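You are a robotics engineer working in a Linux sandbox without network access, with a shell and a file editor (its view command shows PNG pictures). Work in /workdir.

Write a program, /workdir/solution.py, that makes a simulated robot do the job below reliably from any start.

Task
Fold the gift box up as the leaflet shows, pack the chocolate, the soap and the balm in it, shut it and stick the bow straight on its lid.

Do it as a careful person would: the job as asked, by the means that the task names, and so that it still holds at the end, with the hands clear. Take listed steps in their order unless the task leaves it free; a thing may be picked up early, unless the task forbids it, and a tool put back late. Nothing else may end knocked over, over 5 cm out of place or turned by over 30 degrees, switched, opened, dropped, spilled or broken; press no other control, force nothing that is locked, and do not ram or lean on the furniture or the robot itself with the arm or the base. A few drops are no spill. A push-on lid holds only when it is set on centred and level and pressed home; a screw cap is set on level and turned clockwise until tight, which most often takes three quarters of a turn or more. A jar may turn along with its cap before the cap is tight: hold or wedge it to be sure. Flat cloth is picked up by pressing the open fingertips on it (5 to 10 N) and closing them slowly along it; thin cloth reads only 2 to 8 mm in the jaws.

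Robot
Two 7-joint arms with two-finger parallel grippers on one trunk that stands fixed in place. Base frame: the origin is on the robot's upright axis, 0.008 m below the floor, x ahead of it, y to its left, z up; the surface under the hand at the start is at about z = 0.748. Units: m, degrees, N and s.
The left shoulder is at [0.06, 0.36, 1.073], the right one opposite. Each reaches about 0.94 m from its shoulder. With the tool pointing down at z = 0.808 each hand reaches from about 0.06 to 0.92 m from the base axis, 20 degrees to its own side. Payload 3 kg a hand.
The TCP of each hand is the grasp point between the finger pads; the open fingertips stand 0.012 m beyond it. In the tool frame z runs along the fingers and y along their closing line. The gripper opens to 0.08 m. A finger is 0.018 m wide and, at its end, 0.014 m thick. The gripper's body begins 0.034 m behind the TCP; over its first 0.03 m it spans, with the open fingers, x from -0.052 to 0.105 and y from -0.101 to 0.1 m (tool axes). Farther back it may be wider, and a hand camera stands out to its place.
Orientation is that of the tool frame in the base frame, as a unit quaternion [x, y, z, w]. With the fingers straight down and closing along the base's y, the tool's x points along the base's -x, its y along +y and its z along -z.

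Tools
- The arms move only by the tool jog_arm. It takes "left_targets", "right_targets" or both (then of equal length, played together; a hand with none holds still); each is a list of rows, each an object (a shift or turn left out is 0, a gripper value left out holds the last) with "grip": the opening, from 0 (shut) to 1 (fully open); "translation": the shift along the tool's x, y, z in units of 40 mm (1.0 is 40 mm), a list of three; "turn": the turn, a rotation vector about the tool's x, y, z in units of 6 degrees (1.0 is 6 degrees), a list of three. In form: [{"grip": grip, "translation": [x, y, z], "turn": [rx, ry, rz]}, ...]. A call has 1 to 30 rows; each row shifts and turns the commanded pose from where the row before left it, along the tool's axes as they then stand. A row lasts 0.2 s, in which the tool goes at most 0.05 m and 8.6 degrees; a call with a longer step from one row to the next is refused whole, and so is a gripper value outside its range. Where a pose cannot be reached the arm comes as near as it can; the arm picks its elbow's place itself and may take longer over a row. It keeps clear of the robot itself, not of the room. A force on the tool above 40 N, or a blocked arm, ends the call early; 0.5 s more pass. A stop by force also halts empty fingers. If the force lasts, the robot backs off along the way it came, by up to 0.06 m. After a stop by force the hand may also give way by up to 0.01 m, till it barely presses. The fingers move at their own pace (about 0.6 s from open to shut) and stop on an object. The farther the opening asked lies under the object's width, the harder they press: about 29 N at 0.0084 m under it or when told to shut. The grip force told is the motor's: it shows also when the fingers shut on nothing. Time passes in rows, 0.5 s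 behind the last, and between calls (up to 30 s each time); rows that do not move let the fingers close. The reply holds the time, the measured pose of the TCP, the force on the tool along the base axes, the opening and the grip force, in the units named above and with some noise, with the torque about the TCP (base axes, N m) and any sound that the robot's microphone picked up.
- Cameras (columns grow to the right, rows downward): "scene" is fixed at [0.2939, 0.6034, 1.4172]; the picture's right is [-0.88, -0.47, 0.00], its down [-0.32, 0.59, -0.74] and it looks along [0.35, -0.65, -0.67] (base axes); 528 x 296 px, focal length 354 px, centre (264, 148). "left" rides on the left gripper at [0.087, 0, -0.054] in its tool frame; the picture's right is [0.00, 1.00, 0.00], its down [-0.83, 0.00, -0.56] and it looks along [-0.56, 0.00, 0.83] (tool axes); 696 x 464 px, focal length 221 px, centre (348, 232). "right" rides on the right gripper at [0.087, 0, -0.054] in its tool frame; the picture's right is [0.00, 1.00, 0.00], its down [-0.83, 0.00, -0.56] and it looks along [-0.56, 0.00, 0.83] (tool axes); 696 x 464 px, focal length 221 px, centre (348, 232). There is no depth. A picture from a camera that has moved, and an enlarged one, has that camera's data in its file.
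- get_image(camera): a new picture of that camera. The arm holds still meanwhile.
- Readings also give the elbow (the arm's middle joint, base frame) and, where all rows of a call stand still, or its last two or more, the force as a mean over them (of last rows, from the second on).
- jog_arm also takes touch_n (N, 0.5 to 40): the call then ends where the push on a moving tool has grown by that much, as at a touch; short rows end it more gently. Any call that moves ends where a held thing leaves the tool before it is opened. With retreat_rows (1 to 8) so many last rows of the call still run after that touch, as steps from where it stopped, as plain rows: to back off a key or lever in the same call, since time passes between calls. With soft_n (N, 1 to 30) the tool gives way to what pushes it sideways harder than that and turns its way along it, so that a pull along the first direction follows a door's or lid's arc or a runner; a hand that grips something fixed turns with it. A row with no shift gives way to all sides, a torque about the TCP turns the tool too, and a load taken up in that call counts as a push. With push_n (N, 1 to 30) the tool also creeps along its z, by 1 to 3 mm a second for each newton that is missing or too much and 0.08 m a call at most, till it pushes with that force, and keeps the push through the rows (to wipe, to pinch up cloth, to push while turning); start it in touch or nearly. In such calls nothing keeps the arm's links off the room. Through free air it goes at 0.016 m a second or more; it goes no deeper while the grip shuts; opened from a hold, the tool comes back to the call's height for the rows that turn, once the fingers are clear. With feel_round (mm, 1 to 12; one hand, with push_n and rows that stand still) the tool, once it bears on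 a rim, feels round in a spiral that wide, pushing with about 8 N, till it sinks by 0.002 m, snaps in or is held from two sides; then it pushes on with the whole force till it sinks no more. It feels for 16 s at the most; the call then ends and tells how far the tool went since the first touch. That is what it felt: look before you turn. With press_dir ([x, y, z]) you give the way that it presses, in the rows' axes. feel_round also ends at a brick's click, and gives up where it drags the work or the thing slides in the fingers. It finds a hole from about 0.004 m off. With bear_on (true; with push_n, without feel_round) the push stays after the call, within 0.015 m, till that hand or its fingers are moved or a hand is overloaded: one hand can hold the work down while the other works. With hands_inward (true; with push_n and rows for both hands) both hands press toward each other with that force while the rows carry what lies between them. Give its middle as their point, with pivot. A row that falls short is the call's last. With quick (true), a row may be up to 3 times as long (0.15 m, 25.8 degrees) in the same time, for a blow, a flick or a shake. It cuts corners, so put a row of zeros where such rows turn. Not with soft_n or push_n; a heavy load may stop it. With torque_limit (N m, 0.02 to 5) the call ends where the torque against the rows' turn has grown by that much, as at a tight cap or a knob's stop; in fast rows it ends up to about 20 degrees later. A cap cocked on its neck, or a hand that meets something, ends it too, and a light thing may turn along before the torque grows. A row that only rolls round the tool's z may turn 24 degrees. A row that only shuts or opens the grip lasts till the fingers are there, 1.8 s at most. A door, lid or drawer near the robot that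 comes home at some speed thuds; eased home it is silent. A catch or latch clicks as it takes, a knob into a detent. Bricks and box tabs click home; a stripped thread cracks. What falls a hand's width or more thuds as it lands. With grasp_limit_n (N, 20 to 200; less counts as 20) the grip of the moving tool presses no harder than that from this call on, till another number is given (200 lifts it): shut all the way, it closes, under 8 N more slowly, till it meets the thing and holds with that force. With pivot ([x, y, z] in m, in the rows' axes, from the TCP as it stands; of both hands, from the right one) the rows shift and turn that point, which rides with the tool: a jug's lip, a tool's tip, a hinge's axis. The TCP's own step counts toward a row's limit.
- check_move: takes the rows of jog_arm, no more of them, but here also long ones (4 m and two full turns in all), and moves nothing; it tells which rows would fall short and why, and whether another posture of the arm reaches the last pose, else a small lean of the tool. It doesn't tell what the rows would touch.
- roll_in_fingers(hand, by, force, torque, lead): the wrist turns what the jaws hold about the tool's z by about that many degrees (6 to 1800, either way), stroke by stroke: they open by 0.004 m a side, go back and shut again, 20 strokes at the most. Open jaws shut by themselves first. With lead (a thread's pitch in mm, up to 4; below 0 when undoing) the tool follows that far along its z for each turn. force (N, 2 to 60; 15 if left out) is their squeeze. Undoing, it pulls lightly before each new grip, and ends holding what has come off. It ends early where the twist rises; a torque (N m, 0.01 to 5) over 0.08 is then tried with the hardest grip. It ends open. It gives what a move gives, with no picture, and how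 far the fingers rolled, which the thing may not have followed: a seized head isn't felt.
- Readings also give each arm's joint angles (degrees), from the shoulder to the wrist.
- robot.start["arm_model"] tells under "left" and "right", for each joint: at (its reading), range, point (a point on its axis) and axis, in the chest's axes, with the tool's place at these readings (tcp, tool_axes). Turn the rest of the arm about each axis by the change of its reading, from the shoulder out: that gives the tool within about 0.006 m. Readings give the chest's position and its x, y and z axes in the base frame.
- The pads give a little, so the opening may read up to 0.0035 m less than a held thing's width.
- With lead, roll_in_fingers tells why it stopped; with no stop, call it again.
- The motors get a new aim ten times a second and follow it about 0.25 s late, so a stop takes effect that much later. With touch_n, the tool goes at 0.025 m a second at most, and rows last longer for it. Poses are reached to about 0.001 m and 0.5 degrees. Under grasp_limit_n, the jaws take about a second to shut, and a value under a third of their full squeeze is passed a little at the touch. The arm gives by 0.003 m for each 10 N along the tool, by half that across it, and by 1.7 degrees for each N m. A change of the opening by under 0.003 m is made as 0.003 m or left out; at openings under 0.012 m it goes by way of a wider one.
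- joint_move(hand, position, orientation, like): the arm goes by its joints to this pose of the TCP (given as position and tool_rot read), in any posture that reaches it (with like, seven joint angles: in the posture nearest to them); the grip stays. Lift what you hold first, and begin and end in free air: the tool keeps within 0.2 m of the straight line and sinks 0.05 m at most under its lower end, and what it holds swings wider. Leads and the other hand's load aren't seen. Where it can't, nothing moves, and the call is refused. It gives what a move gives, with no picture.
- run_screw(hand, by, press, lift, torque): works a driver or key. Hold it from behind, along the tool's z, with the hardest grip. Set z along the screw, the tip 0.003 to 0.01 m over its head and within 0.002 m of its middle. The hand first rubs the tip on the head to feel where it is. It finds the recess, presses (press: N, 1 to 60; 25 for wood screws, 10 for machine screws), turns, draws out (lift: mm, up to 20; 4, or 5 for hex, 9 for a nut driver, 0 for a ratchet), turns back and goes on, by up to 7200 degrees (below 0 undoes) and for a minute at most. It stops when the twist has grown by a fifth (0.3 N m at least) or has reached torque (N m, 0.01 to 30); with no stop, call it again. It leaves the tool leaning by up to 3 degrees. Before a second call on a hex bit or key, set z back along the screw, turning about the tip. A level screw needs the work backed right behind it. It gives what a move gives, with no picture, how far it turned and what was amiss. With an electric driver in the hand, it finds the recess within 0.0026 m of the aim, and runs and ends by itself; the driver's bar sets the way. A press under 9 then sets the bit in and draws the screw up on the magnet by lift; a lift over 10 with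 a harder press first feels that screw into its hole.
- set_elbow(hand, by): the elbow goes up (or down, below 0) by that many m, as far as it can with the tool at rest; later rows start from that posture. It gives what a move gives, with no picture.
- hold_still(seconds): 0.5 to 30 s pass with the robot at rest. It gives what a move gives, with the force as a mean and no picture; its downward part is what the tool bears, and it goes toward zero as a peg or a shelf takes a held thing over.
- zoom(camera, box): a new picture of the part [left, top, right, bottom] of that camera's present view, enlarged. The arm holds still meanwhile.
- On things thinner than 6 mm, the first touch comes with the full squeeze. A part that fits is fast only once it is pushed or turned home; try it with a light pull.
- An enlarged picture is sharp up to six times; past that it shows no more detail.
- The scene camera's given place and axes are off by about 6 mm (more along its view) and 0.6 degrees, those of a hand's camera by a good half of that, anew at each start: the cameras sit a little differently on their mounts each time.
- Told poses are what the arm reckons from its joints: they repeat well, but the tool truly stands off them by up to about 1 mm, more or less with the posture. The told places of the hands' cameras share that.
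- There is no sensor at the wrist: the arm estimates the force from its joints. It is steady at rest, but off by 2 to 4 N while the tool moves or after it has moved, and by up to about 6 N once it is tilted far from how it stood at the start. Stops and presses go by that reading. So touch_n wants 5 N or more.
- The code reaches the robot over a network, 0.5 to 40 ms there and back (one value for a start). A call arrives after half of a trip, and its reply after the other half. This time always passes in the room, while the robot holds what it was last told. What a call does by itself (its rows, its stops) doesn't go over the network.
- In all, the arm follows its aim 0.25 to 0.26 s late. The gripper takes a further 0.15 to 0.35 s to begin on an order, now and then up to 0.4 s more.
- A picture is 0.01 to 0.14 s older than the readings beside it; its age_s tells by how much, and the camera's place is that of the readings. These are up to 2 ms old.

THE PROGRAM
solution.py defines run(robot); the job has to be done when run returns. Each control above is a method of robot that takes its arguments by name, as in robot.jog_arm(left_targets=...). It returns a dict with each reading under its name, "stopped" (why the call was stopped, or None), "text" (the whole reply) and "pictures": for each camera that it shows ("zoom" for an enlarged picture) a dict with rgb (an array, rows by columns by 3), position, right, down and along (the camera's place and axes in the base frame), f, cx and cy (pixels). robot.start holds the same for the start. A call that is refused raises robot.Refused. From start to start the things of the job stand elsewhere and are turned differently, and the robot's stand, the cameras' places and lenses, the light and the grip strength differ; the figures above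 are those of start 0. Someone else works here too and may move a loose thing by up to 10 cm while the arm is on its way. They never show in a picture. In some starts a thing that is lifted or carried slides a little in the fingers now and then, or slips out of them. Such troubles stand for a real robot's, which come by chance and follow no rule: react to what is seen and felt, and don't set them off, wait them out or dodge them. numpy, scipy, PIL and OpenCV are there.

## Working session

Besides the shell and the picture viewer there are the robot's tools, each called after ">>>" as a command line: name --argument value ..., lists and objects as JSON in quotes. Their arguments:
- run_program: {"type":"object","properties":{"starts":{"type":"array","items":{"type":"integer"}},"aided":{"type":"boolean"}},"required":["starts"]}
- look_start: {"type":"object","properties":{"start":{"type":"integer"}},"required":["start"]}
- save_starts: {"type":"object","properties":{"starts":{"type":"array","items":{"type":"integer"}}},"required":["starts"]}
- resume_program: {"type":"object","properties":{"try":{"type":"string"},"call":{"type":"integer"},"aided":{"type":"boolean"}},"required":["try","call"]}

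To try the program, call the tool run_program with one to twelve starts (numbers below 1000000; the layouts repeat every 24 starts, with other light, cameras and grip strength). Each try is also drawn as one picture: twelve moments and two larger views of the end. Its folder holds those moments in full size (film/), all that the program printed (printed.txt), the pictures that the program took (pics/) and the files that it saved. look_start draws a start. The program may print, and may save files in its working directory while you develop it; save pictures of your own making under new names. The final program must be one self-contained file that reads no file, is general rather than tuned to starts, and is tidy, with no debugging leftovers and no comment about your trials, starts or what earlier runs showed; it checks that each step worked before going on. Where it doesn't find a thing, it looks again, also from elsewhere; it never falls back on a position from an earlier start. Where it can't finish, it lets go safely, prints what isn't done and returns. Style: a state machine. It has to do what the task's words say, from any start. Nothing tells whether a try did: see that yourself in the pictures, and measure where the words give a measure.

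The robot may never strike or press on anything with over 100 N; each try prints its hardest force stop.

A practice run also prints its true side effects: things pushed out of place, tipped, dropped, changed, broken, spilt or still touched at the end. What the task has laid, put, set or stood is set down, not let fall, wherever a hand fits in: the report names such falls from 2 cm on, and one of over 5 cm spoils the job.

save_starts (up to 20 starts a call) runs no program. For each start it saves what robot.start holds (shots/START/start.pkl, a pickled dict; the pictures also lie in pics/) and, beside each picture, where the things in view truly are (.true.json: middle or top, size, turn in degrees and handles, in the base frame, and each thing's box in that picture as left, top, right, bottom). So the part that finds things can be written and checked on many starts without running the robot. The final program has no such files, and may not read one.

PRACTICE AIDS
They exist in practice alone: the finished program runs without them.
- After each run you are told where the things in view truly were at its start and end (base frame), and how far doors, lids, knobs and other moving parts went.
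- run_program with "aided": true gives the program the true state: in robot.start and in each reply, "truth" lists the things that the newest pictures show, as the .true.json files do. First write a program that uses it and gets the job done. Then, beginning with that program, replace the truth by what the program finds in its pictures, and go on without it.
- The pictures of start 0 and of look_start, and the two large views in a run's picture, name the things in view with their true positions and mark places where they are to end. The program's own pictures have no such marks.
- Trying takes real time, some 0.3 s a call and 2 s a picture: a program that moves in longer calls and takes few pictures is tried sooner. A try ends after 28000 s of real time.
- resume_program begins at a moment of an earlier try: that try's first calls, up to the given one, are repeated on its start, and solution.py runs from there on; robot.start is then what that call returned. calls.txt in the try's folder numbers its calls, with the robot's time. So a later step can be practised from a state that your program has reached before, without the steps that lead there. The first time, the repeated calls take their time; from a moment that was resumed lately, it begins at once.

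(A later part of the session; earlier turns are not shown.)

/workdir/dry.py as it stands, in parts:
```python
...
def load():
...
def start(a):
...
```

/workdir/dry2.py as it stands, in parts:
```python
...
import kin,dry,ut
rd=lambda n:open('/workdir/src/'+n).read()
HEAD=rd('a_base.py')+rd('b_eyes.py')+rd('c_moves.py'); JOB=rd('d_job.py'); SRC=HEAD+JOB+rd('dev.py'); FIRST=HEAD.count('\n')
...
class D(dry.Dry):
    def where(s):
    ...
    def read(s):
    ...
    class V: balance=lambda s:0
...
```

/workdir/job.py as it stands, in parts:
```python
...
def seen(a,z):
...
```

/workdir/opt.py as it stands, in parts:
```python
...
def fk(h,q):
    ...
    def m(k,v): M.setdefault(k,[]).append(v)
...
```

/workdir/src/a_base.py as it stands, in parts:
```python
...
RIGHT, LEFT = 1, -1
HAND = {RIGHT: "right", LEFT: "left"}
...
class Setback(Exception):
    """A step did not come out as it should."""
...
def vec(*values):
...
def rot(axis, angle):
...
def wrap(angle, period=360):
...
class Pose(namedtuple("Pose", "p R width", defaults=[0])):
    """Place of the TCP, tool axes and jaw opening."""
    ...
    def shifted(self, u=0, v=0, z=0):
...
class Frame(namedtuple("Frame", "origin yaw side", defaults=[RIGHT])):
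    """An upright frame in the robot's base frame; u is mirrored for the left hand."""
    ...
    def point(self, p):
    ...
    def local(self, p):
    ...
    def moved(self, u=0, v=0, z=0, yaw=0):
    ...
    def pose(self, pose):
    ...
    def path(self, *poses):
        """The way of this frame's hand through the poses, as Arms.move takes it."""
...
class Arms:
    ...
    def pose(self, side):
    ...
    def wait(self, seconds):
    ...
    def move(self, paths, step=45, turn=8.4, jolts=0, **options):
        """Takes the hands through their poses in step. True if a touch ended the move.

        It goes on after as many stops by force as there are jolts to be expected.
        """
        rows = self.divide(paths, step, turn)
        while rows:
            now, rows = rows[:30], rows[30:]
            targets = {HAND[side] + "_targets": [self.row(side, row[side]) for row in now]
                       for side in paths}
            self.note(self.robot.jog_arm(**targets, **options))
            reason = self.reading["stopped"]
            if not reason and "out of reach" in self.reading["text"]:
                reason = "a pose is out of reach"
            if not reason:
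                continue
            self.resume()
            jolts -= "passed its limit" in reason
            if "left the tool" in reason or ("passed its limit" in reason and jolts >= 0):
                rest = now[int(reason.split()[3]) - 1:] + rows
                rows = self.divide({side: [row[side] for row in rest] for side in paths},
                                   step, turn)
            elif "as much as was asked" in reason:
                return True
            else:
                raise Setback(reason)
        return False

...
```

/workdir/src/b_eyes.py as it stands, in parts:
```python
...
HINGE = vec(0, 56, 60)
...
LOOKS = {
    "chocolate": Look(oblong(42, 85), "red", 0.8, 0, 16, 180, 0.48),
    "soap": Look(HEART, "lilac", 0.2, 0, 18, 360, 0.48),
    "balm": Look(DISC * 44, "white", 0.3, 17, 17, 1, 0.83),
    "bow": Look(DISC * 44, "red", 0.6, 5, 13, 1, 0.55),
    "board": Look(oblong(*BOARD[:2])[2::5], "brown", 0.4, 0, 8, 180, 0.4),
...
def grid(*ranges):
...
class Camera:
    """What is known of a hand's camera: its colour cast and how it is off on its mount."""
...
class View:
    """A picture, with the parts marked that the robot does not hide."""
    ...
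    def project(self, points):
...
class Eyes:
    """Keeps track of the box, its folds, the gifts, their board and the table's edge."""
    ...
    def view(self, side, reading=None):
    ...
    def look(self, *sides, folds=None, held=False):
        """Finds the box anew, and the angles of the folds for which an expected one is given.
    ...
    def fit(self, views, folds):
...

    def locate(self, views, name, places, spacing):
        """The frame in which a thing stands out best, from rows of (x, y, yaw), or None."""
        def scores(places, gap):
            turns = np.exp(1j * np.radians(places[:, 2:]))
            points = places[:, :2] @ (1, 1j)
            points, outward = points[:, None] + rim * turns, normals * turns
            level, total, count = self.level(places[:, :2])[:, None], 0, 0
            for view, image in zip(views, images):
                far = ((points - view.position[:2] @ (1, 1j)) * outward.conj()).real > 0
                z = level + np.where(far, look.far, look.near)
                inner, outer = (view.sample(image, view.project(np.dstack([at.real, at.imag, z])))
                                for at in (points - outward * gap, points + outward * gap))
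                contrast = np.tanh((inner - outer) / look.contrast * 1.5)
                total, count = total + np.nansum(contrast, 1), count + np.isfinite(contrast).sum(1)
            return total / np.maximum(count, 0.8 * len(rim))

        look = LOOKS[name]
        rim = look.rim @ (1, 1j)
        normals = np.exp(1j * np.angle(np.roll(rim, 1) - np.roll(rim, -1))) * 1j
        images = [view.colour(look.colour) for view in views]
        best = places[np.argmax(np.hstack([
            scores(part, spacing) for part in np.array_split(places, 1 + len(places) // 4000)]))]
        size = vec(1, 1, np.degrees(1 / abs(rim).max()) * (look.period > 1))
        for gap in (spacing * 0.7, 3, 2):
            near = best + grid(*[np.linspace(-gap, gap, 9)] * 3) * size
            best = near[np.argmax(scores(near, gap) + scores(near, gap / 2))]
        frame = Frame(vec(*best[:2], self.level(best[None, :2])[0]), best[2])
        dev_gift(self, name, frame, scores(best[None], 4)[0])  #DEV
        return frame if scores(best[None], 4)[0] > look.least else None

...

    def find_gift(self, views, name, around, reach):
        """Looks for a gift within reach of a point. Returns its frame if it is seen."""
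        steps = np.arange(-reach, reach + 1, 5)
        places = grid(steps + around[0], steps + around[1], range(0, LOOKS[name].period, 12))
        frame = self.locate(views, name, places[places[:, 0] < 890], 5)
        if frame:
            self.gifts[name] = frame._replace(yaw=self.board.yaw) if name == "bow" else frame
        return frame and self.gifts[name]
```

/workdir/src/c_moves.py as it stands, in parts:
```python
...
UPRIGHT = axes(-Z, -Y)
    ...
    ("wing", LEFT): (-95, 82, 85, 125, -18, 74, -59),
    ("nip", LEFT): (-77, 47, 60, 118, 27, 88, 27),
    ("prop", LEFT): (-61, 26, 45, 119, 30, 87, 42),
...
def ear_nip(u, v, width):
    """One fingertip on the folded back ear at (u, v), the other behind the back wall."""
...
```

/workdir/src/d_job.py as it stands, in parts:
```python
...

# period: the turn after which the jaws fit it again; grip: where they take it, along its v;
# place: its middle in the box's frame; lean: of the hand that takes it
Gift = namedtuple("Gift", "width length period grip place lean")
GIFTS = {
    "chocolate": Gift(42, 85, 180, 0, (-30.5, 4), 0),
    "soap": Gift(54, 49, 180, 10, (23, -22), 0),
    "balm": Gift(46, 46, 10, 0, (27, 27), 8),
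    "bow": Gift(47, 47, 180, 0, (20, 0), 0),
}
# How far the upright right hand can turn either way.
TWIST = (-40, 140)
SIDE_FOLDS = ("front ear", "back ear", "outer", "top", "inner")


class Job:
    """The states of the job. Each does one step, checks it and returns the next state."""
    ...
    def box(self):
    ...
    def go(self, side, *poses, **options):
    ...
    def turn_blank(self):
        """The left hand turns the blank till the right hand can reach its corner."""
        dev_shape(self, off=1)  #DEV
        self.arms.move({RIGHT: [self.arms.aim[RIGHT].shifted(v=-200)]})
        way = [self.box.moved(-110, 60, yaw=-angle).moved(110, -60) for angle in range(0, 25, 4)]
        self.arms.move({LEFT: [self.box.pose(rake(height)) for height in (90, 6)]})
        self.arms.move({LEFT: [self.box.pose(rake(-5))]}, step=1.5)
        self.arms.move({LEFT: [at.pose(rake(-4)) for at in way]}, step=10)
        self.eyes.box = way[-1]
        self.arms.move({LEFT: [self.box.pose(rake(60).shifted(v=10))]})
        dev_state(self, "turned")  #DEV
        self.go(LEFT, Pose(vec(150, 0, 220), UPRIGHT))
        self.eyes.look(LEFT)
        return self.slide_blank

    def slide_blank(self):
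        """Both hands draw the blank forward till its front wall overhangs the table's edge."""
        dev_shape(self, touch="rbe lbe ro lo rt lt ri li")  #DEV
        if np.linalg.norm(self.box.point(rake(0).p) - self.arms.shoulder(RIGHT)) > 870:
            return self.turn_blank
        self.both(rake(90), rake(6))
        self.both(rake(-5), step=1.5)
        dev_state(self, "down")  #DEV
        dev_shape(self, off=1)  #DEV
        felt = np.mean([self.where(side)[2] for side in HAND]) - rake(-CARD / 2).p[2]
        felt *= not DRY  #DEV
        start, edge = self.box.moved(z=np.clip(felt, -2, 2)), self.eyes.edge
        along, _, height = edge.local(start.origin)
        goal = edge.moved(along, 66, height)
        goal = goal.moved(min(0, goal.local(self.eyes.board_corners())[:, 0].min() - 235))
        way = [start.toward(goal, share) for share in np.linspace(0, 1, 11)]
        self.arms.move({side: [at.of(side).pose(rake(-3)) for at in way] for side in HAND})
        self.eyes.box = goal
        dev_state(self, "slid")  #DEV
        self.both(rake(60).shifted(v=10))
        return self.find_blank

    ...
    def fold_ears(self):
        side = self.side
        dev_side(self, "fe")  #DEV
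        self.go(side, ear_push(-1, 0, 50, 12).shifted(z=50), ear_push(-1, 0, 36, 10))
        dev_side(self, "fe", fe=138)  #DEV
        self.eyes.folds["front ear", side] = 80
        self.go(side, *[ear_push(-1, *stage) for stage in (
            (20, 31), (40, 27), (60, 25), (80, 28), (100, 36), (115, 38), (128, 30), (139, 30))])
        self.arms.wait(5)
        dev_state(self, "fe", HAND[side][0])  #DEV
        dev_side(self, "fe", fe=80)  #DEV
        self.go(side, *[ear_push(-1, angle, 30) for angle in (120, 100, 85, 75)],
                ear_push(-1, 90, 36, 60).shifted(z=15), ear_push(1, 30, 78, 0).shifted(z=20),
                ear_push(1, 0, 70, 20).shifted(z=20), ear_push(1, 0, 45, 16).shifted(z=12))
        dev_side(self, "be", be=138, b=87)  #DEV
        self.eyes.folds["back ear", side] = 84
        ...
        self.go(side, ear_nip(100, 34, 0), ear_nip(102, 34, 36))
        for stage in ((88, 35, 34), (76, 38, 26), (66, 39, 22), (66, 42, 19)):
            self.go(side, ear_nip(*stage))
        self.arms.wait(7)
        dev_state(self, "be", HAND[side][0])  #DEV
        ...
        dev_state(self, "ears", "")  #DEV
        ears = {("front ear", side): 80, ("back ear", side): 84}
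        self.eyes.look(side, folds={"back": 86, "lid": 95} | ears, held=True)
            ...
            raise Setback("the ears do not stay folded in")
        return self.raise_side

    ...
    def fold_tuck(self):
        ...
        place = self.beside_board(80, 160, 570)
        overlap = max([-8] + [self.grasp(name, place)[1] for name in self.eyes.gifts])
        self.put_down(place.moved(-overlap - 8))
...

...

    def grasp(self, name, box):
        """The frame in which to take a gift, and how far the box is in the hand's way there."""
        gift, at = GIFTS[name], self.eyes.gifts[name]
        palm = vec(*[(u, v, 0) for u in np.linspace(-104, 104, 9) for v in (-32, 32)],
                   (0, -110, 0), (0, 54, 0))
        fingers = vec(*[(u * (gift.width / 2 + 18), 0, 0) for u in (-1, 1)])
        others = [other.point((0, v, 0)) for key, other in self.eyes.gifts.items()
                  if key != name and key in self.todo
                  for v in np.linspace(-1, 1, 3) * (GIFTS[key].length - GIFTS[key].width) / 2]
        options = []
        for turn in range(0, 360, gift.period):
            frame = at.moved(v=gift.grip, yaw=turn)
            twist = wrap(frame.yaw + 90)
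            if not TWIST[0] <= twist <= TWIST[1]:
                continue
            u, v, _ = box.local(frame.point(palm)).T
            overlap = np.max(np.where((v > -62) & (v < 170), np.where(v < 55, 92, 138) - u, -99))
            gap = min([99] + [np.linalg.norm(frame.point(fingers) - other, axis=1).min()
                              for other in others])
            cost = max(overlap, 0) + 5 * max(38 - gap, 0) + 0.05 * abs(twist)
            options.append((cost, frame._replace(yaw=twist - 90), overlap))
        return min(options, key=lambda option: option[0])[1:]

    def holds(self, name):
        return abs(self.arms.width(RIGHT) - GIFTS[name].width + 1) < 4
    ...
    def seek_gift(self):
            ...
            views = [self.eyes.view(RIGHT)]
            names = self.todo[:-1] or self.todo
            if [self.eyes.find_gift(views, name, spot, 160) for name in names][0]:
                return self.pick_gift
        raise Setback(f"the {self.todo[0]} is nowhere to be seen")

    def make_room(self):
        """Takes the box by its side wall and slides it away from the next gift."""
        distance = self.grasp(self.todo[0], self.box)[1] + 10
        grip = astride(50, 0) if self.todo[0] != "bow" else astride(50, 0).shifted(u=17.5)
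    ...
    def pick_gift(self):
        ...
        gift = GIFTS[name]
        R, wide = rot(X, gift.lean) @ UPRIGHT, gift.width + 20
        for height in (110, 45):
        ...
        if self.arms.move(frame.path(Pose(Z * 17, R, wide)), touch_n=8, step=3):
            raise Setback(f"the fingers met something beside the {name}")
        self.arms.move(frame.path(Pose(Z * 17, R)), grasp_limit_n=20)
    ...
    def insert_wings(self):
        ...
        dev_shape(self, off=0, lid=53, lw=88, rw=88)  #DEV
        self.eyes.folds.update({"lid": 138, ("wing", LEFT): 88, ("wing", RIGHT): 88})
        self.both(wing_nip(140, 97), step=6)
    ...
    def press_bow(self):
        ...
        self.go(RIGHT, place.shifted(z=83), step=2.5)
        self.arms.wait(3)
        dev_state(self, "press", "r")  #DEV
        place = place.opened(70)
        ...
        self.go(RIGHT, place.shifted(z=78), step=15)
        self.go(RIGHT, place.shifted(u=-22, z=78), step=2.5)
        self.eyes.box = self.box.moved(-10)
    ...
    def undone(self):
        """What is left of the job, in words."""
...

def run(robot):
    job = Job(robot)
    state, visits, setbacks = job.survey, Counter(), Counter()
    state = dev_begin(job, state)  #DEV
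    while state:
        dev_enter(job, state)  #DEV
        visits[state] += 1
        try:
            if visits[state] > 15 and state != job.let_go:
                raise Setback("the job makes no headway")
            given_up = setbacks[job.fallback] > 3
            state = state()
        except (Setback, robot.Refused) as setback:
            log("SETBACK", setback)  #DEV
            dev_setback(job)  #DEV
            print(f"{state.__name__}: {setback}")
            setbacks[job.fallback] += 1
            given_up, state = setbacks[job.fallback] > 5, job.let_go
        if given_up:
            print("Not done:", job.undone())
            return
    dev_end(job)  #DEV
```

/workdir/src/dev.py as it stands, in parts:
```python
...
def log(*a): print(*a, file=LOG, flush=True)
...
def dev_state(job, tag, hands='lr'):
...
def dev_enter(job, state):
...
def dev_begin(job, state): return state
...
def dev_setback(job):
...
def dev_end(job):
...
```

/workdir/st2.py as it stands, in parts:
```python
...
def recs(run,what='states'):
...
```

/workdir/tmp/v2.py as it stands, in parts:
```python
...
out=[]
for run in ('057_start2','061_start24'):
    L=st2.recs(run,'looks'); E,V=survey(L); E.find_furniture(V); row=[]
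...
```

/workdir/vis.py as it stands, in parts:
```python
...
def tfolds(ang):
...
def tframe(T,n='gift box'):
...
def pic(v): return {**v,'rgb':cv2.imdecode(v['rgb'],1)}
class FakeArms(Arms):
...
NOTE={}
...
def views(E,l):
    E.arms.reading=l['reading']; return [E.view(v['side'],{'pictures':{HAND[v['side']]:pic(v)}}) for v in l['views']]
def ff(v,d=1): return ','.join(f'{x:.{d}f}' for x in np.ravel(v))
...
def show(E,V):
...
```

View /workdir/tmp/m.png

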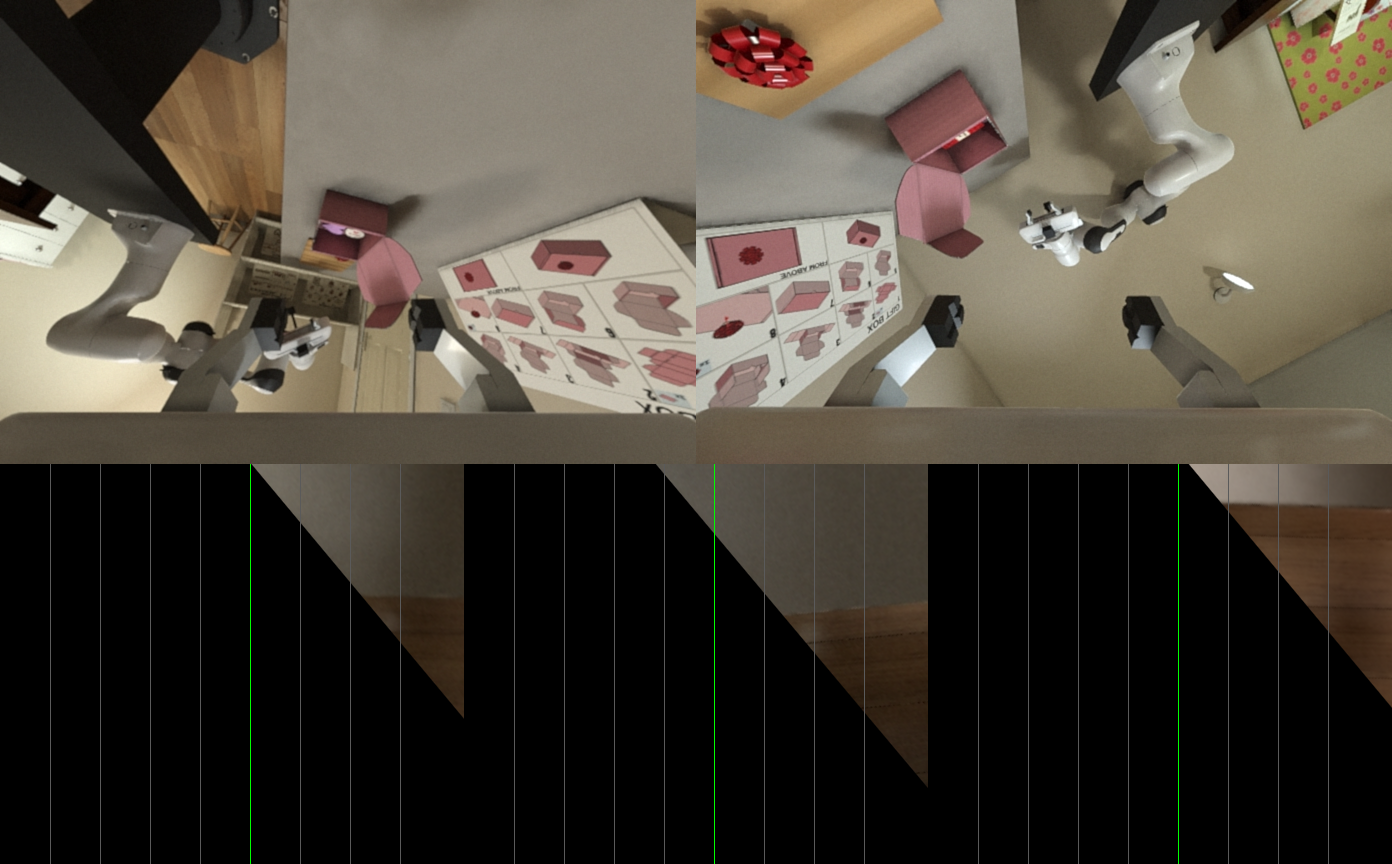

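```bash
cd /workdir && cat > tmp/v8.py <<'E'
import sys,time,json; sys.path.insert(0,'/workdir')
from vis import *
P=[pickle.load(open(f'/workdir/shots/{k}/start.pkl','rb'))['pictures']['left'] for k in range(24)]
P+=[pic([v for v in st2.recs(r,'looks')[0]['views'] if v['side']==-1][0]) for r in('061_start24','062_start48','061_start43','062_start54')]
row=[]
for k,p in enumerate(P):
    v=View(Camera(),p,[])
    Q=np.stack([*np.meshgrid(np.linspace(1200,603,200),np.linspace(500,-97,200))[::-1],np.zeros((200,200))+8],-1); px=v.project(Q).astype(np.float32)
    im=cv2.remap(p['rgb'][...,::-1].copy(),px[...,0],px[...,1],cv2.INTER_LINEAR)
    for y in range(700,1200,100): cv2.line(im,((1200-y)//3,0),((1200-y)//3,200),(0,255,0) if y==800 else (255,90,90),1)
    cv2.putText(im,str((list(range(24))+[24,48,43,54])[k]),(3,15),0,0.5,(255,255,255)); row.append(im[20:160])
cv2.imwrite('/workdir/tmp/m.png',np.vstack([np.hstack(row[i:i+7]) for i in range(0,28,7)]))
E
python3 tmp/v8.py
```

```text
(no output)
```

View /workdir/tmp/m.png

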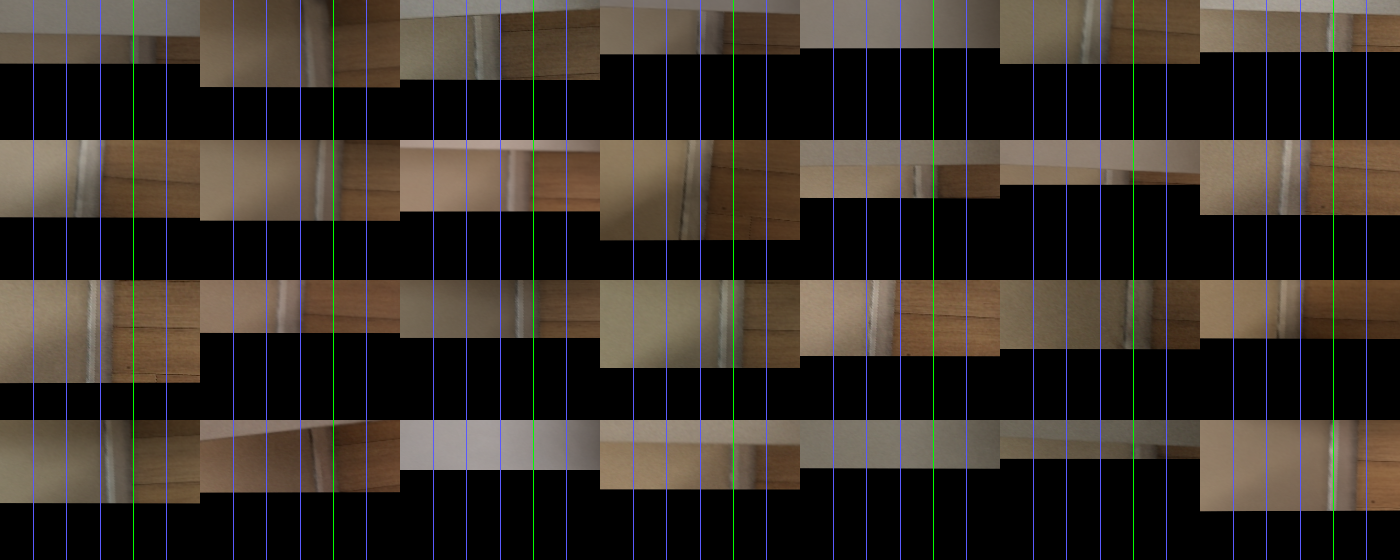

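```bash
cd /workdir; cat opt.py opt1.py; python3 dry2.py >/dev/null; cat > tmp/el.py <<'E'
import sys; sys.path.insert(0,'/workdir')
import pickle,kin,numpy as np,collections
P=pickle.load(open('/workdir/tmp/phases.pkl','rb')); D=collections.defaultdict(dict)
for k,p in P.items():
    for ph in p['left']: D[ph['at'][1],ph['like']][k]=max(kin.fk('left',q)[3][3][1] for q in ph['q'])*1000
for n,d in D.items(): print(n,'near',[round(d[k]) for k in(0,6,19,17,16,8)],'max',round(max(d.values())))
E
python3 tmp/el.py
```

```text
"""opt.py [hand [phase..]] : best 'like' postures for the phases in tmp/phases.pkl (from dry2.py)"""
import os; os.environ['OMP_NUM_THREADS']=os.environ['OPENBLAS_NUM_THREADS']='1'
import sys,pickle,numpy as np,kin
from lib import *
LIM=kin.LIM
def fk(h,q):
    m=kin.M[h]; N=len(q); R=np.tile(np.eye(3),(N,1,1)); t=np.tile(kin.C,(N,1)); ax=[];pt=[]
    for i in range(7):
        a=unit(m['axis'][i]);p=m['point'][i]; ax.append(R@a); w=R@p+t; pt.append(w)
        K=np.array([[0,-a[2],a[1]],[a[2],0,-a[0]],[-a[1],a[0],0]]); th=np.radians(q[:,i]-m['at'][i])[:,None,None]
        R=R@(np.eye(3)+np.sin(th)*K+(1-np.cos(th))*(K@K)); t=w-R@p
    p=R@m['tcp']+t; ax=np.stack(ax,1);pt=np.stack(pt,1)
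    return p,R@m['tool_axes'].T,np.concatenate([np.cross(ax,p[:,None]-pt),ax],2).transpose(0,2,1),pt
def step(h,q,p,R,n=2):
    for _ in range(n):
        p0,R0,J,pt=fk(h,q); e=np.c_[p-p0,Rot.from_matrix(R@R0.transpose(0,2,1)).as_rotvec()]; w=np.ones_like(q)
        for _ in range(2):
            Jw=J*w[:,None]; dq=np.degrees((Jw.transpose(0,2,1)@np.linalg.solve(Jw@J.transpose(0,2,1)+1e-5*np.eye(6),e[...,None]))[...,0])
            bad=((q+dq<LIM[:,0])|(q+dq>LIM[:,1]))
            if not bad.any(): break
            w[bad]=0
        q=np.clip(q+dq*np.minimum(1,12/(np.abs(dq).max(1,keepdims=True)+1e-9)),LIM[:,0],LIM[:,1])
    return q,np.linalg.norm(e,axis=1),pt
def cands(h,pose,n=1500,gap=22):
    q=np.random.default_rng(0).uniform(LIM[:,0],LIM[:,1],(n,7)); q,e,_=step(h,q,pose[0][None],pose[1][None],45)
    q=q[(e<1e-3)&(np.minimum(q-LIM[:,0],LIM[:,1]-q).min(1)>5)&(np.abs(q[:,0])<110)&(np.abs(q[:,2])<125)]; out=[]
    for c in q:
        if all(np.linalg.norm(c-o)>gap for o in out): out.append(c)
    return np.round(np.array(out))
def run(h,PH,likes):
    K,L=len(PH),len(likes); like=np.repeat(likes,K,0); n=max(len(p['poses']) for p in PH)
    at=lambda i,j:np.concatenate([np.array([p['poses'][min(i,len(p['poses'])-1)][j] for p in PH])]*L)
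    q=like.copy(); P,R=at(0,0),at(0,1)
    for _ in range(8):
        q,e,_=step(h,q,P,R,3); v=np.linalg.svd(fk(h,q)[2])[2][:,-1]; q=q+v*np.clip(((like-q)*v).sum(1,keepdims=True),-8,8)
    q,e,_=step(h,q,P,R,3); q0=q; sg=1 if h=='left' else -1
    o=np.concatenate([np.array([p['o'] for p in PH])]*L); M={}; JJ=[]
    def m(k,v): M.setdefault(k,[]).append(v)
    for i in range(n):
        qo=q; P=at(i,0); q,e,pt=step(h,q,P,at(i,1),3)
        m('lim',np.minimum(q-LIM[:,0],LIM[:,1]-q).min(1)); JJ.append(np.minimum(q-LIM[:,0],LIM[:,1]-q).reshape(L,K,7).min(1)); m('dq',-np.abs(q-qo).max(1)); m('err',-e*1000)
        m('low',(np.minimum(pt[:,3,2]+np.maximum(0,0.3-pt[:,3,0]),pt[:,4,2]+np.maximum(0,0.33-pt[:,4,0]))-o[:,2])*1000); m('far',870-pt[:,4,0]*1000)
        m('side',(sg*(pt[:,3:5,1]-P[:,1:2])).min(1)*1000+np.maximum(0,sg*(P[:,1]-o[:,1]))*1000); m('elb',sg*pt[:,3,1]*1000); m('j4',q[:,3])
    M={k:np.array(v).reshape(n,L,K) for k,v in M.items()}; W={'J':np.min(JJ,0).argmin(1)+1,'@':M['lim'].min(2).argmin(0),'/':np.full(L,n),'s':M['lim'].min(0).argmin(1),'dq@':M['dq'].min(2).argmin(0)}
    return {**{k:v.min((0,2)) for k,v in M.items()},**W},q0.reshape(L,K,7),q.reshape(L,K,7)
def cost(M):
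    f=lambda k,want,s:(np.maximum(0,want-M[k])/s)**2
    return f('lim',22,8)+f('dq',-14,10)+f('err',-2,5)+f('low',150,25)+f('far',120,30)+np.minimum(f('side',210,45),8)+f('elb',300,50)+f('j4',55,15)
def swing(h,a,b):
    f=np.linspace(0,1,7)[:,None,None,None,None]; q=a[None,:,None]+(b[None,None]-a[None,:,None])*f; p=fk(h,q.reshape(-1,7))[0].reshape(*q.shape[:-1],3)
    d=p-p[0]; return -d[...,2].min((0,3))*1000,np.linalg.norm(d,axis=-1).max((0,3))*1000,np.abs(q[-1]-q[0]).max((2,3))
def hand(h):
    D=pickle.load(open('tmp/phases.pkl','rb')); D=[D[k][h] for k in D]; out=[]
    end=np.array([[d[0]['q'][-1] for d in D]]); tot=np.zeros(1); hist=[[]]
    for j in range(1,len(D[0])):
        PH=[d[j] for d in D]; mid=np.mean([p['poses'][0][0] for p in PH],0)
        likes=cands(h,(mid,PH[0]['poses'][0][1])); M,q0,q1=run(h,PH,likes); c=cost(M); k=np.argsort(c)[:25]
        dip,dev,dq=swing(h,end,q0[k]); T=tot[:,None]+c[k][None]+(np.maximum(0,dip-40)/70)**2+(np.maximum(0,dev-150)/150)**2+(dq/200)**2
        b=T.argmin(0); tot=T.min(0); end=q1[k]
        hist=[hist[p]+[f"{h[0]} {PH[0]['at'][1]} {tuple(int(x) for x in likes[i])} "+' '.join(f'{n}{v[i]:.0f}' for n,v in M.items())+f' | dip{dip[p,n]:.0f} dev{dev[p,n]:.0f} dq{dq[p,n]:.0f}'] for n,(p,i) in enumerate(zip(b,k))]
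    return '\n'.join(hist[tot.argmin()])
if __name__=='__main__':
    from multiprocessing import Pool
    print(*Pool(2).map(hand,['left','right']),sep='\n')
from opt import *
np.set_printoptions(linewidth=200)
h={'l':'left','r':'right'}[sys.argv[1]]; j=int(sys.argv[2])
D=pickle.load(open('tmp/phases.pkl','rb')); ks=list(D); PH=[D[k][h][j] for k in D]; mid=np.mean([p['poses'][0][0] for p in PH],0)
likes=cands(h,(mid,PH[0]['poses'][0][1])); M,q0,q1=run(h,PH,likes); c=cost(M)
print(h,PH[0]['at'])
for i in np.argsort(c)[:int((sys.argv[3:] or [4])[0])]: print(f'{c[i]:.0f}',tuple(int(x) for x in likes[i]),' '.join(f'{n}{v[i]:.0f}' for n,v in M.items()),np.round(q1[i].mean(0)).astype(int))
('start', None) near [365, 357, 370, 384, 376, 399] max 450
('grip_front', (-45, 74, 94, 135, -94, 109, 4)) near [507, 470, 492, 518, 511, 533] max 609
('hold_front', (-90, 61, 94, 152, -92, 45, -14)) near [646, 644, 645, 647, 646, 649] max 686
('hold_front', (-43, -5, 25, 147, 78, 63, 43)) near [444, 444, 444, 444, 444, 444] max 490
('fold_tuck', (-88, 65, 99, 135, -62, 80, -45)) near [628, 628, 629, 628, 628, 629] max 655
('fold_wings', (-95, 82, 85, 125, -18, 74, -59)) near [680, 680, 681, 682, 682, 684] max 685
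('insert_wings', (-77, 47, 60, 118, 27, 88, 27)) near [585, 585, 587, 588, 594, 595] max 624
('shut_lid', (-61, 26, 45, 119, 30, 87, 42)) near [515, 516, 518, 519, 527, 527] max 566
```

```bash
cd /workdir && python3 - <<'E'
s=open('opt.py').read()
s=s.replace("m('j4',q[:,3])","m('j4',q[:,3]); m('wall',np.tile(WALL,L)-np.maximum(pt[:,3,1],pt[:,4,1])*1000)")
s=s.replace("+f('j4',55,15)","+f('j4',55,15)+f('wall',115,8)")
s=s.replace("LIM=kin.LIM","LIM=kin.LIM\nWALL=np.array([735,810,900,830,830,875,735,895,775,800,875,785,810,870,865,895,780,765,910,740,890,805,800,800])+10")
open('opt.py','w').write(s)
E
for j in 2 4 5; do python3 opt1.py l $j 6; done
```

```text
left (221, 'hold_front')
13 (92, -66, -88, 152, -92, 49, -18) lim6 dq-21 err-4 low156 far315 side120 elb533 j4118 wall98 J5 @8 /46 s1 dq@3 [ 83 -68 -82 138 -58  69 -50]
13 (-88, 66, 92, 152, -92, 49, -18) lim6 dq-21 err-4 low156 far315 side120 elb533 j4118 wall98 J5 @8 /46 s1 dq@3 [-97  68  98 138 -58  69 -50]
14 (92, -48, -88, 152, -84, 32, -19) lim5 dq-25 err-12 low168 far321 side114 elb487 j4119 wall132 J5 @8 /46 s1 dq@2 [ 81 -55 -83 139 -47  59 -57]
15 (-88, 47, 92, 152, -83, 32, -19) lim5 dq-25 err-13 low168 far322 side114 elb485 j4119 wall134 J5 @8 /46 s1 dq@2 [-100   54   97  139  -47   59  -57]
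36 (-87, 83, 92, 152, -99, 64, -19) lim3 dq-19 err-2 low152 far309 side121 elb566 j4116 wall74 J2 @9 /46 s2 dq@3 [-94  84 100 137 -68  82 -45]
38 (93, -84, -87, 152, -99, 65, -19) lim2 dq-19 err-2 low152 far309 side121 elb567 j4116 wall73 J2 @9 /46 s2 dq@3 [ 86 -85 -79 137 -69  83 -44]
left (371, 'fold_tuck')
4 (-92, 55, 99, 136, -56, 73, -48) lim20 dq-16 err-2 low305 far321 side117 elb413 j4113 wall142 J4 @36 /37 s14 dq@21 [-119   39  103  153  -80   29  -39]
8 (87, -51, -81, 136, -54, 71, -50) lim8 dq-17 err-2 low307 far321 side115 elb400 j4113 wall153 J1 @19 /37 s19 dq@21 [ 58 -34 -75 154 -76  24 -41]
16 (-51, -9, 51, 141, 9, 49, -96) lim15 dq-32 err-11 low317 far317 side81 elb305 j4113 wall369 J4 @35 /37 s8 dq@33 [ -35  -14   36  158   45    8 -128]
18 (-97, 38, 99, 138, -43, 61, -57) lim17 dq-36 err-15 low313 far321 side107 elb359 j4114 wall205 J4 @36 /37 s7 dq@33 [-136   20  119  156  -57   11  -53]
27 (-34, -7, 34, 141, 5, 48, -93) lim14 dq-29 err-22 low320 far315 side78 elb298 j4112 wall377 J4 @36 /37 s11 dq@21 [ -23  -13   23  159   35    6 -120]
29 (94, -82, -77, 134, -73, 96, -39) lim15 dq-13 err-0 low280 far323 side123 elb500 j4111 wall76 J2 @0 /37 s2 dq@20 [ 70 -79 -80 153 -98  66 -38]
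left (523, 'fold_wings')
23 (-11, 18, -16, 120, 50, 99, -118) lim34 dq-22 err-9 low266 far221 side-32 elb122 j493 wall170 J4 @37 /46 s18 dq@20 [-12   1  -8 136  47  68 -46]
25 (-31, 18, 5, 121, 46, 95, -115) lim34 dq-24 err-13 low263 far225 side-18 elb135 j494 wall169 J6 @24 /46 s2 dq@32 [-41   2  20 136  46  68 -45]
25 (14, 24, -43, 119, 56, 107, -123) lim34 dq-17 err-3 low268 far218 side-71 elb94 j492 wall173 J4 @36 /46 s2 dq@21 [ 26   2 -47 135  48  69 -46]
30 (28, 33, -61, 118, 63, 116, -127) lim33 dq-16 err-3 low268 far217 side-115 elb68 j492 wall174 J4 @36 /46 s23 dq@45 [ 56   7 -78 135  52  73 -49]
35 (39, 57, -80, 116, 76, 136, -135) lim19 dq-12 err-0 low266 far218 side-165 elb38 j492 wall177 J2 @22 /46 s0 dq@23 [ 62  42 -92 132  73 100 -61]
37 (-85, 35, 63, 123, 27, 80, -99) lim7 dq-28 err-21 low245 far238 side-0 elb153 j497 wall160 J6 @33 /46 s19 dq@20 [-86   3  66 136  45  66 -44]
```

```bash
cd /workdir && python3 - <<'E'
s=open('src/c_moves.py').read()
s=s.replace('(-90, 61, 94, 152, -92, 45, -14)','(-88, 55, 92, 152, -87, 39, -19)').replace('(-88, 65, 99, 135, -62, 80, -45)','(-91, 58, 99, 136, -58, 75, -47)').replace('(-95, 82, 85, 125, -18, 74, -59)','(14, 24, -43, 119, 56, 107, -123)')
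open('src/c_moves.py','w').write(s)
E
python3 dry2.py; python3 tmp/el.py; python3 opt1.py l 6 5; grep -h refused runs/062*/log.txt | sort | uniq -c
```

```text
146 grip_front lJ5:6(s7 x1)
147 grip_front lJ5:6(s7 x1)
166 fold_back lJ5:7(s7 x1)
179 fold_back rJ2:6(s7 x3) rJ7:1(s10 x10)
185 fold_back rJ2:7(s7 x1) rJ7:7(s10 x2)
193 fold_back lJ5:7(s7 x1)
227 hold_front lJ5:7(s1 x4)
228 hold_front lJ5:6(s1 x13)
229 hold_front lJ5:6(s1 x13)
528 fold_wings rJ2:8(s2 x1)
529 fold_wings rJ2:5(s2 x14)
530 fold_wings rJ2:5(s2 x14)
534 fold_wings rJ2:7(s2 x1)
538 fold_wings arms.fore/body:-16(s2 x10)
543 fold_wings arms.fore/body:-6(s2 x2)
t 425
('start', None) near [365, 357, 370, 384, 376, 399] max 450
('grip_front', (-45, 74, 94, 135, -94, 109, 4)) near [507, 470, 492, 518, 511, 533] max 609
('hold_front', (-88, 55, 92, 152, -87, 39, -19)) near [634, 633, 633, 635, 634, 636] max 686
('hold_front', (-43, -5, 25, 147, 78, 63, 43)) near [444, 444, 444, 444, 444, 444] max 490
('fold_tuck', (-91, 58, 99, 136, -58, 75, -47)) near [611, 611, 612, 611, 611, 612] max 638
('fold_wings', (14, 24, -43, 119, 56, 107, -123)) near [378, 377, 373, 380, 379, 382] max 403
('insert_wings', (-77, 47, 60, 118, 27, 88, 27)) near [585, 585, 587, 588, 594, 595] max 624
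('shut_lid', (-61, 26, 45, 119, 30, 87, 42)) near [515, 516, 518, 519, 527, 527] max 566
left (557, 'insert_wings')
0 (-84, 50, 63, 117, 22, 89, 28) lim26 dq-9 err-0 low215 far202 side208 elb514 j481 wall131 J2 @5 /59 s2 dq@5 [-96  43  77 128  11  70  -3]
0 (98, -46, -120, 117, 25, 90, 26) lim24 dq-9 err-0 low219 far201 side205 elb507 j481 wall132 J1 @15 /59 s19 dq@5 [  86  -39 -105  127   15   71   -6]
0 (-71, 37, 47, 116, 33, 95, 18) lim32 dq-9 err-0 low225 far197 side192 elb476 j480 wall135 J4 @43 /59 s18 dq@5 [-82  23  61 126  30  77 -18]
0 (-46, 28, 20, 114, 43, 104, 9) lim36 dq-9 err-0 low234 far190 side183 elb387 j478 wall139 J4 @43 /59 s18 dq@5 [-46  13  22 125  41  84 -27]
1 (-21, 27, -8, 113, 50, 112, 3) lim36 dq-9 err-0 low240 far185 side164 elb321 j477 wall142 J4 @43 /59 s18 dq@5 [-15  13 -10 124  46  89 -31]
      1   refused ears (0, 0, 0)
```

```bash
cd /workdir && for p in "-11, 18, -16, 120, 50, 99, -118" "-31, 18, 5, 121, 46, 95, -115" "-55, 22, 32, 122, 39, 88, -109"; do sed -i "s/(\"wing\", LEFT): (.*)/(\"wing\", LEFT): ($p)/" src/c_moves.py; echo $p; python3 dry2.py 0 2 7 9 15 18 19 23| grep -E 'fold_wings|insert' | grep -vE '^[0-9]+ fold_wings rJ2:[0-9]+\(s[0-9]+ x[0-9]+\)$'; done; cat tr.py
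```

```text
-11, 18, -16, 120, 50, 99, -118
-31, 18, 5, 121, 46, 95, -115
-55, 22, 32, 122, 39, 88, -109
546 fold_wings lJ6:3(s19 x3)
547 fold_wings lJ6:3(s19 x3)
548 fold_wings lJ6:3(s19 x3)
from opt import *
h={'l':'left','r':'right'}[sys.argv[1]]; j=int(sys.argv[2]); k=int(sys.argv[3]); st=int(sys.argv[4])
P=pickle.load(open('tmp/phases.pkl','rb'))[k][h][j]
q=np.array([eval(sys.argv[5]) if len(sys.argv)>5 else P['like']],float); q,_,_=step(h,q,P['poses'][0][0][None],P['poses'][0][1][None],30)
for i,(p,R) in enumerate(P['poses']):
    q,e,pt=step(h,q,p[None],R[None],3)
    if i%st==0: print(i,*[np.round(x).astype(int).tolist() for x in(p*1000,R[:,2]*10,R[:,0]*10,q[0],pt[0,3]*100)],round(e[0]*1000))
```

```bash
cd /workdir && cat > ed.py <<'E'
class F:
    def __init__(s,n): s.p='/workdir/src/'+n+'.py'; s.s=open(s.p).read()
    def __enter__(s): return s
    def __exit__(s,t,*a):
        if t is None: open(s.p,'w').write(s.s)
    def rep(s,a,b):
        assert s.s.count(a)==1,(s.s.count(a),a); s.s=s.s.replace(a,b)
    def span(s,a,b,new):
        assert s.s.count(a)==1,(s.s.count(a),a); i=s.s.index(a); j=s.s.index(b,i) if b else len(s.s); s.s=s.s[:i]+new+s.s[j:]
E
python3 - <<'E'
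from ed import F
with F('c_moves') as f:
    f.span('("wing", LEFT)','\n','("wing", LEFT): (-11, 18, -16, 120, 50, 99, -118),')
    f.span('("nip", LEFT)','\n','("nip", LEFT): (-46, 28, 20, 114, 43, 104, 9),')
with F('b_eyes') as f:
    f.span('    def find_gift(',None,'''    def find_gift(self, views, name, around, reach, strictness=1):
        """Looks for a gift within reach of a point. Returns its frame if it is seen."""
        steps = np.arange(-reach, reach + 1, 5)
        places = grid(steps + around[0], steps + around[1], range(0, LOOKS[name].period, 12))
        if name == "bow" and "chocolate" in self.gifts and self.folds["lid"] < 160:
            beside = abs(self.gifts["chocolate"].local(places)[:, :2]) > (30, 50)
            places = places[beside.any(axis=1)]
        frame = self.locate(views, name, places[places[:, 0] < 890], 5, strictness)
        if frame and name == "bow":
            # The rosette shows no direction: it lies square to the board or the lid under it.
            on_lid = frame.origin[2] > self.box.origin[2] + HINGE[2] / 2
            frame = frame._replace(yaw=(self.box if on_lid else self.board).yaw)
        if frame:
            self.gifts[name] = frame
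        return frame


''')
    f.rep('def locate(self, views, name, places, spacing):','def locate(self, views, name, places, spacing, strictness=1):')
    f.rep('> look.least else None','> look.least * strictness else None')
with F('d_job') as f:
    f.span('# period: the turn after','# How far the upright','''# period: the turn after which the jaws fit it again; grip: where they take it, along its v;
# shifts: how far beside that they may take it; place: its middle in the box's frame;
# lean: of the hand that takes it
Gift = namedtuple("Gift", "width period grip shifts place lean")
GIFTS = {
    "chocolate": Gift(42, 180, 0, (0, 8, -8, -16, -24), (-30.5, 4), 0),
    "soap": Gift(54, 180, 10, (0,), (23, -22), 0),
    "balm": Gift(46, 10, 0, (0,), (27, 27), 8),
    "bow": Gift(47, 180, 0, (0,), (20, 0), 0),
}
# overlap: how far the box is in the palm's way; gap: between the fingers and the other gifts
Grasp = namedtuple("Grasp", "cost frame opening overlap gap")
''')
    f.rep('for at in way]}, step=10)','for at in way]}, step=7, jolts=3)')
    f.rep('for at in way] for side in HAND})','for at in way] for side in HAND},\n                       step=7, jolts=3)')
    f.span('        for stage in ((88, 35, 34)','        self.arms.wait(7)','''        self.go(side, ear_nip(88, 35, 40), ear_nip(74, 38, 38))
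        for stage in ((68, 39, 28), (66, 39, 22), (66, 42, 19)):
            self.go(side, ear_nip(*stage))
        if np.linalg.norm(self.arms.pose(side).p - self.arms.aim[side].p) > 5:
            raise Setback("the fingers did not get round the back ear")
''')
    f.span('        ears = {("front ear", side): 80','        return self.raise_side','')
    f.span('    def grasp(self','    def holds(','''    def grasp(self, name, box):
        """The best way to take a gift, with the box at this place."""
        gift, gifts = GIFTS[name], self.eyes.gifts
        palm = np.vstack([grid(np.linspace(-104, 104, 9), (-32, 32), [0]), Y * -110, Y * 54])
        others = np.vstack([box.origin] + [at.point(LOOKS[other].rim @ (X, Y))
                                           for other, at in gifts.items()
                                           if other != name and other in self.todo])[1:]
        options = []
        for turn, shift, play in grid(range(0, 360, gift.period), gift.shifts, (10, 6, 3)):
            frame = gifts[name].moved(v=gift.grip, yaw=turn).moved(v=shift)
            twist = wrap(frame.yaw + 90)
            if not TWIST[0] <= twist <= TWIST[1]:
                continue
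            u, v, _ = box.local(frame.point(palm)).T
            overlap = np.max(np.where((v > -62) & (v < 170), np.where(v < 55, 92, 138) - u, -99))
            u, v, _ = abs(frame.local(others)).T
            gap = np.min(np.maximum(u - gift.width / 2 - play - 15, v - 9), initial=99)
            cost = max(overlap, 0) + 20 * max(4 - gap, 0) + abs(twist) / 20 + abs(shift) / 5 - play
            options.append(Grasp(cost, frame, gift.width + 2 * play, overlap, gap))
        return min(options, key=lambda option: option.cost)

''')
    f.rep('np.vstack([box.origin] + [at.point(LOOKS[other].rim @ (X, Y))\n                                           for other, at in gifts.items()\n                                           if other != name and other in self.todo])[1:]',
          'vec(*[point for other in self.todo if other != name and other in gifts\n                       for point in gifts[other].point(LOOKS[other].rim @ (X, Y))]).reshape(-1, 3)')
    f.rep('max([-8] + [self.grasp(name, place)[1] for name in self.eyes.gifts])','max([-8] + [self.grasp(name, place).overlap for name in self.eyes.gifts])')
    f.span('            names = self.todo[:-1] or self.todo','        raise Setback(f"the {self.todo[0]} is nowhere','''            seen = [name for name in self.todo if self.eyes.find_gift(views, name, spot, 160)]
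            if self.todo[0] in seen:
                # A gift that is hemmed in waits till its neighbour is packed.
                free = [name for name in seen if self.grasp(name, self.box).gap > 0]
                self.todo.sort(key=lambda name: (name == "bow", name not in free))
                return self.pick_gift
''')
    f.rep('self.grasp(self.todo[0], self.box)[1] + 10','self.grasp(self.todo[0], self.box).overlap + 10')
    f.span('        R, wide = rot(X, gift.lean)','            raise Setback(f"the fingers met','''        R = rot(X, gift.lean) @ UPRIGHT
        for height in (110, 45):
            _, last, wide, overlap, _ = self.grasp(name, self.box)
            if overlap > 0 and last.origin[2] < self.box.origin[2] + HINGE[2] / 2:
                return self.make_room
            self.arms.move(last.path(Pose(Z * height, R, max(wide, gift.width + 20))))
            if not self.eyes.find_gift([self.eyes.view(RIGHT)], name, last.origin, 110, 0.7):
                raise Setback(f"the {name} is no longer where it was")
        _, frame, wide, _, _ = self.grasp(name, self.box)
        if np.linalg.norm(frame.origin - last.origin) > 12:
            self.arms.move(last.path(Pose(Z * 110, R, 80)))
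            return self.seek_gift
        self.arms.move(frame.path(Pose(Z * 40, R, wide)))
        if self.arms.move(frame.path(Pose(Z * 17, R, wide)), touch_n=8, step=3):
''')
    f.rep('''        self.arms.wait(3)
        dev_state(self, "press"''','''        self.arms.wait(5)
        dev_state(self, "press"''')
    f.rep('self.go(RIGHT, place.shifted(u=-22, z=78), step=2.5)','self.go(RIGHT, place.shifted(u=-22, z=78), step=0.8)')
    f.span('def run(robot):',None,'''def run(robot):
    job = Job(robot)
    state, visits, setbacks, beaten = job.survey, Counter(), Counter(), False
    state = dev_begin(job, state)  #DEV
    while state:
        dev_enter(job, state)  #DEV
        step = state.__name__, job.side, len(job.todo)
        visits[step] += 1
        try:
            following = state()
        except (Setback, robot.Refused) as setback:
            log("SETBACK", setback)  #DEV
            dev_setback(job)  #DEV
            print(f"{state.__name__}: {setback}")
            setbacks[step] += 1
            following = job.let_go
        if beaten:
            print("Not done:", job.undone())
            return
        beaten = following and (setbacks[step] > 3 or visits[step] > 12)
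        state = job.let_go if beaten else following
    dev_end(job)  #DEV
''')
with F('a_base') as f:
    f.rep('raise Setback(reason)','raise Setback(reason.split(" (the readings")[0].split(";")[0])')
E
python3 dry2.py | grep -vE 'J[257]:[0-9]\(s[0-9]+ x[0-9]+\)$'
cat >> vis.py <<'E'
def load(l):
    """Eyes and views of a record of the new format"""
    E=Eyes(None,FakeArms()); E.box=Frame(*l['guess']); E.folds.update(l['folds']); E.board=l['board'] and Frame(*l['board']); V=[]
    for s,(t,m) in l['cams'].items(): E.cameras[s].tint,E.cameras[s].mount=t,m
    for v in l['views']: E.arms.reading=v['reading']; V.append(E.view(v['side'],{'pictures':{HAND[v['side']]:pic(v)}}))
    return E,V
E
cat > lk.py <<'E'
"""lk.py run:index[t] ... : looks with the fitted (or true) model drawn"""
import sys; from vis import *
out=[]
for a in sys.argv[1:]:
    run,j=a.split(':'); l=st2.recs(run,'looks')[int(j.strip('tr'))]; E,V=load(l)
    if 't' in j: E.box=tframe(l['truth']); E.folds=tfolds(l['ang'])
    elif l['what']=='box' and 'r' not in j:
        try: E.fit(V,l['expected'])
        except Setback: pass
    out+=[pic(v)['rgb'][...,::-1] for v in l['views']] if 'r' in j else show(E,V)
if len(out)%2 and len(out)>1: out.append(out[0]*0)
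cv2.imwrite('/workdir/tmp/m.png',np.vstack([np.hstack(out[i:i+2]) for i in range(0,len(out),2)]))
E
python3 lk.py 062_start49:34 062_start49:27t 062_start49:19r; python3 - <<'E'
from vis import *
l=st2.recs('062_start49','looks')[34]; E,V=load(l); E.find_gift(V,'bow',E.board.origin,160); print(NOTE, l['truth']['bow'])
E
```

```text
{'gift': (Frame(origin=array([ 578.475     , -132.85      ,  739.92951868]), yaw=np.float64(0.0), side=1), np.float64(0.46686798334121704))} {'name': 'bow', 'centre': [0.578, -0.132, 0.751], 'size': [0.047, 0.047, 0.022], 'yaw': 100.0, 'tilt': 0, 'foot_top_z': [0.739, 0.762]}multiprocessing.pool.RemoteTraceback: 
"""
Traceback (most recent call last):
  File "/workdir/dry2.py", line 56, in one
    try: G['run'](R)
         ~~~~~~~~^^^
  File "solution.py", line 1483, in run
    print("Not done:", job.undone())
                ^^^^^^^
  File "solution.py", line 1235, in pick_gift
    dev_state(self, name, "r")  #DEV
               ^^^^^^^^^^^^^^^^^^^^^
TypeError: one.<locals>.gift() takes 5 positional arguments but 6 were given
"""

The above exception was the direct cause of the following exception:

Traceback (most recent call last):
  File "/workdir/dry2.py", line 62, in <module>
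    res=Pool().map(one,[(k,geom) for k in ks]); W=collections.defaultdict(dict)
TypeError: one.<locals>.gift() takes 5 positional arguments but 6 were given
```

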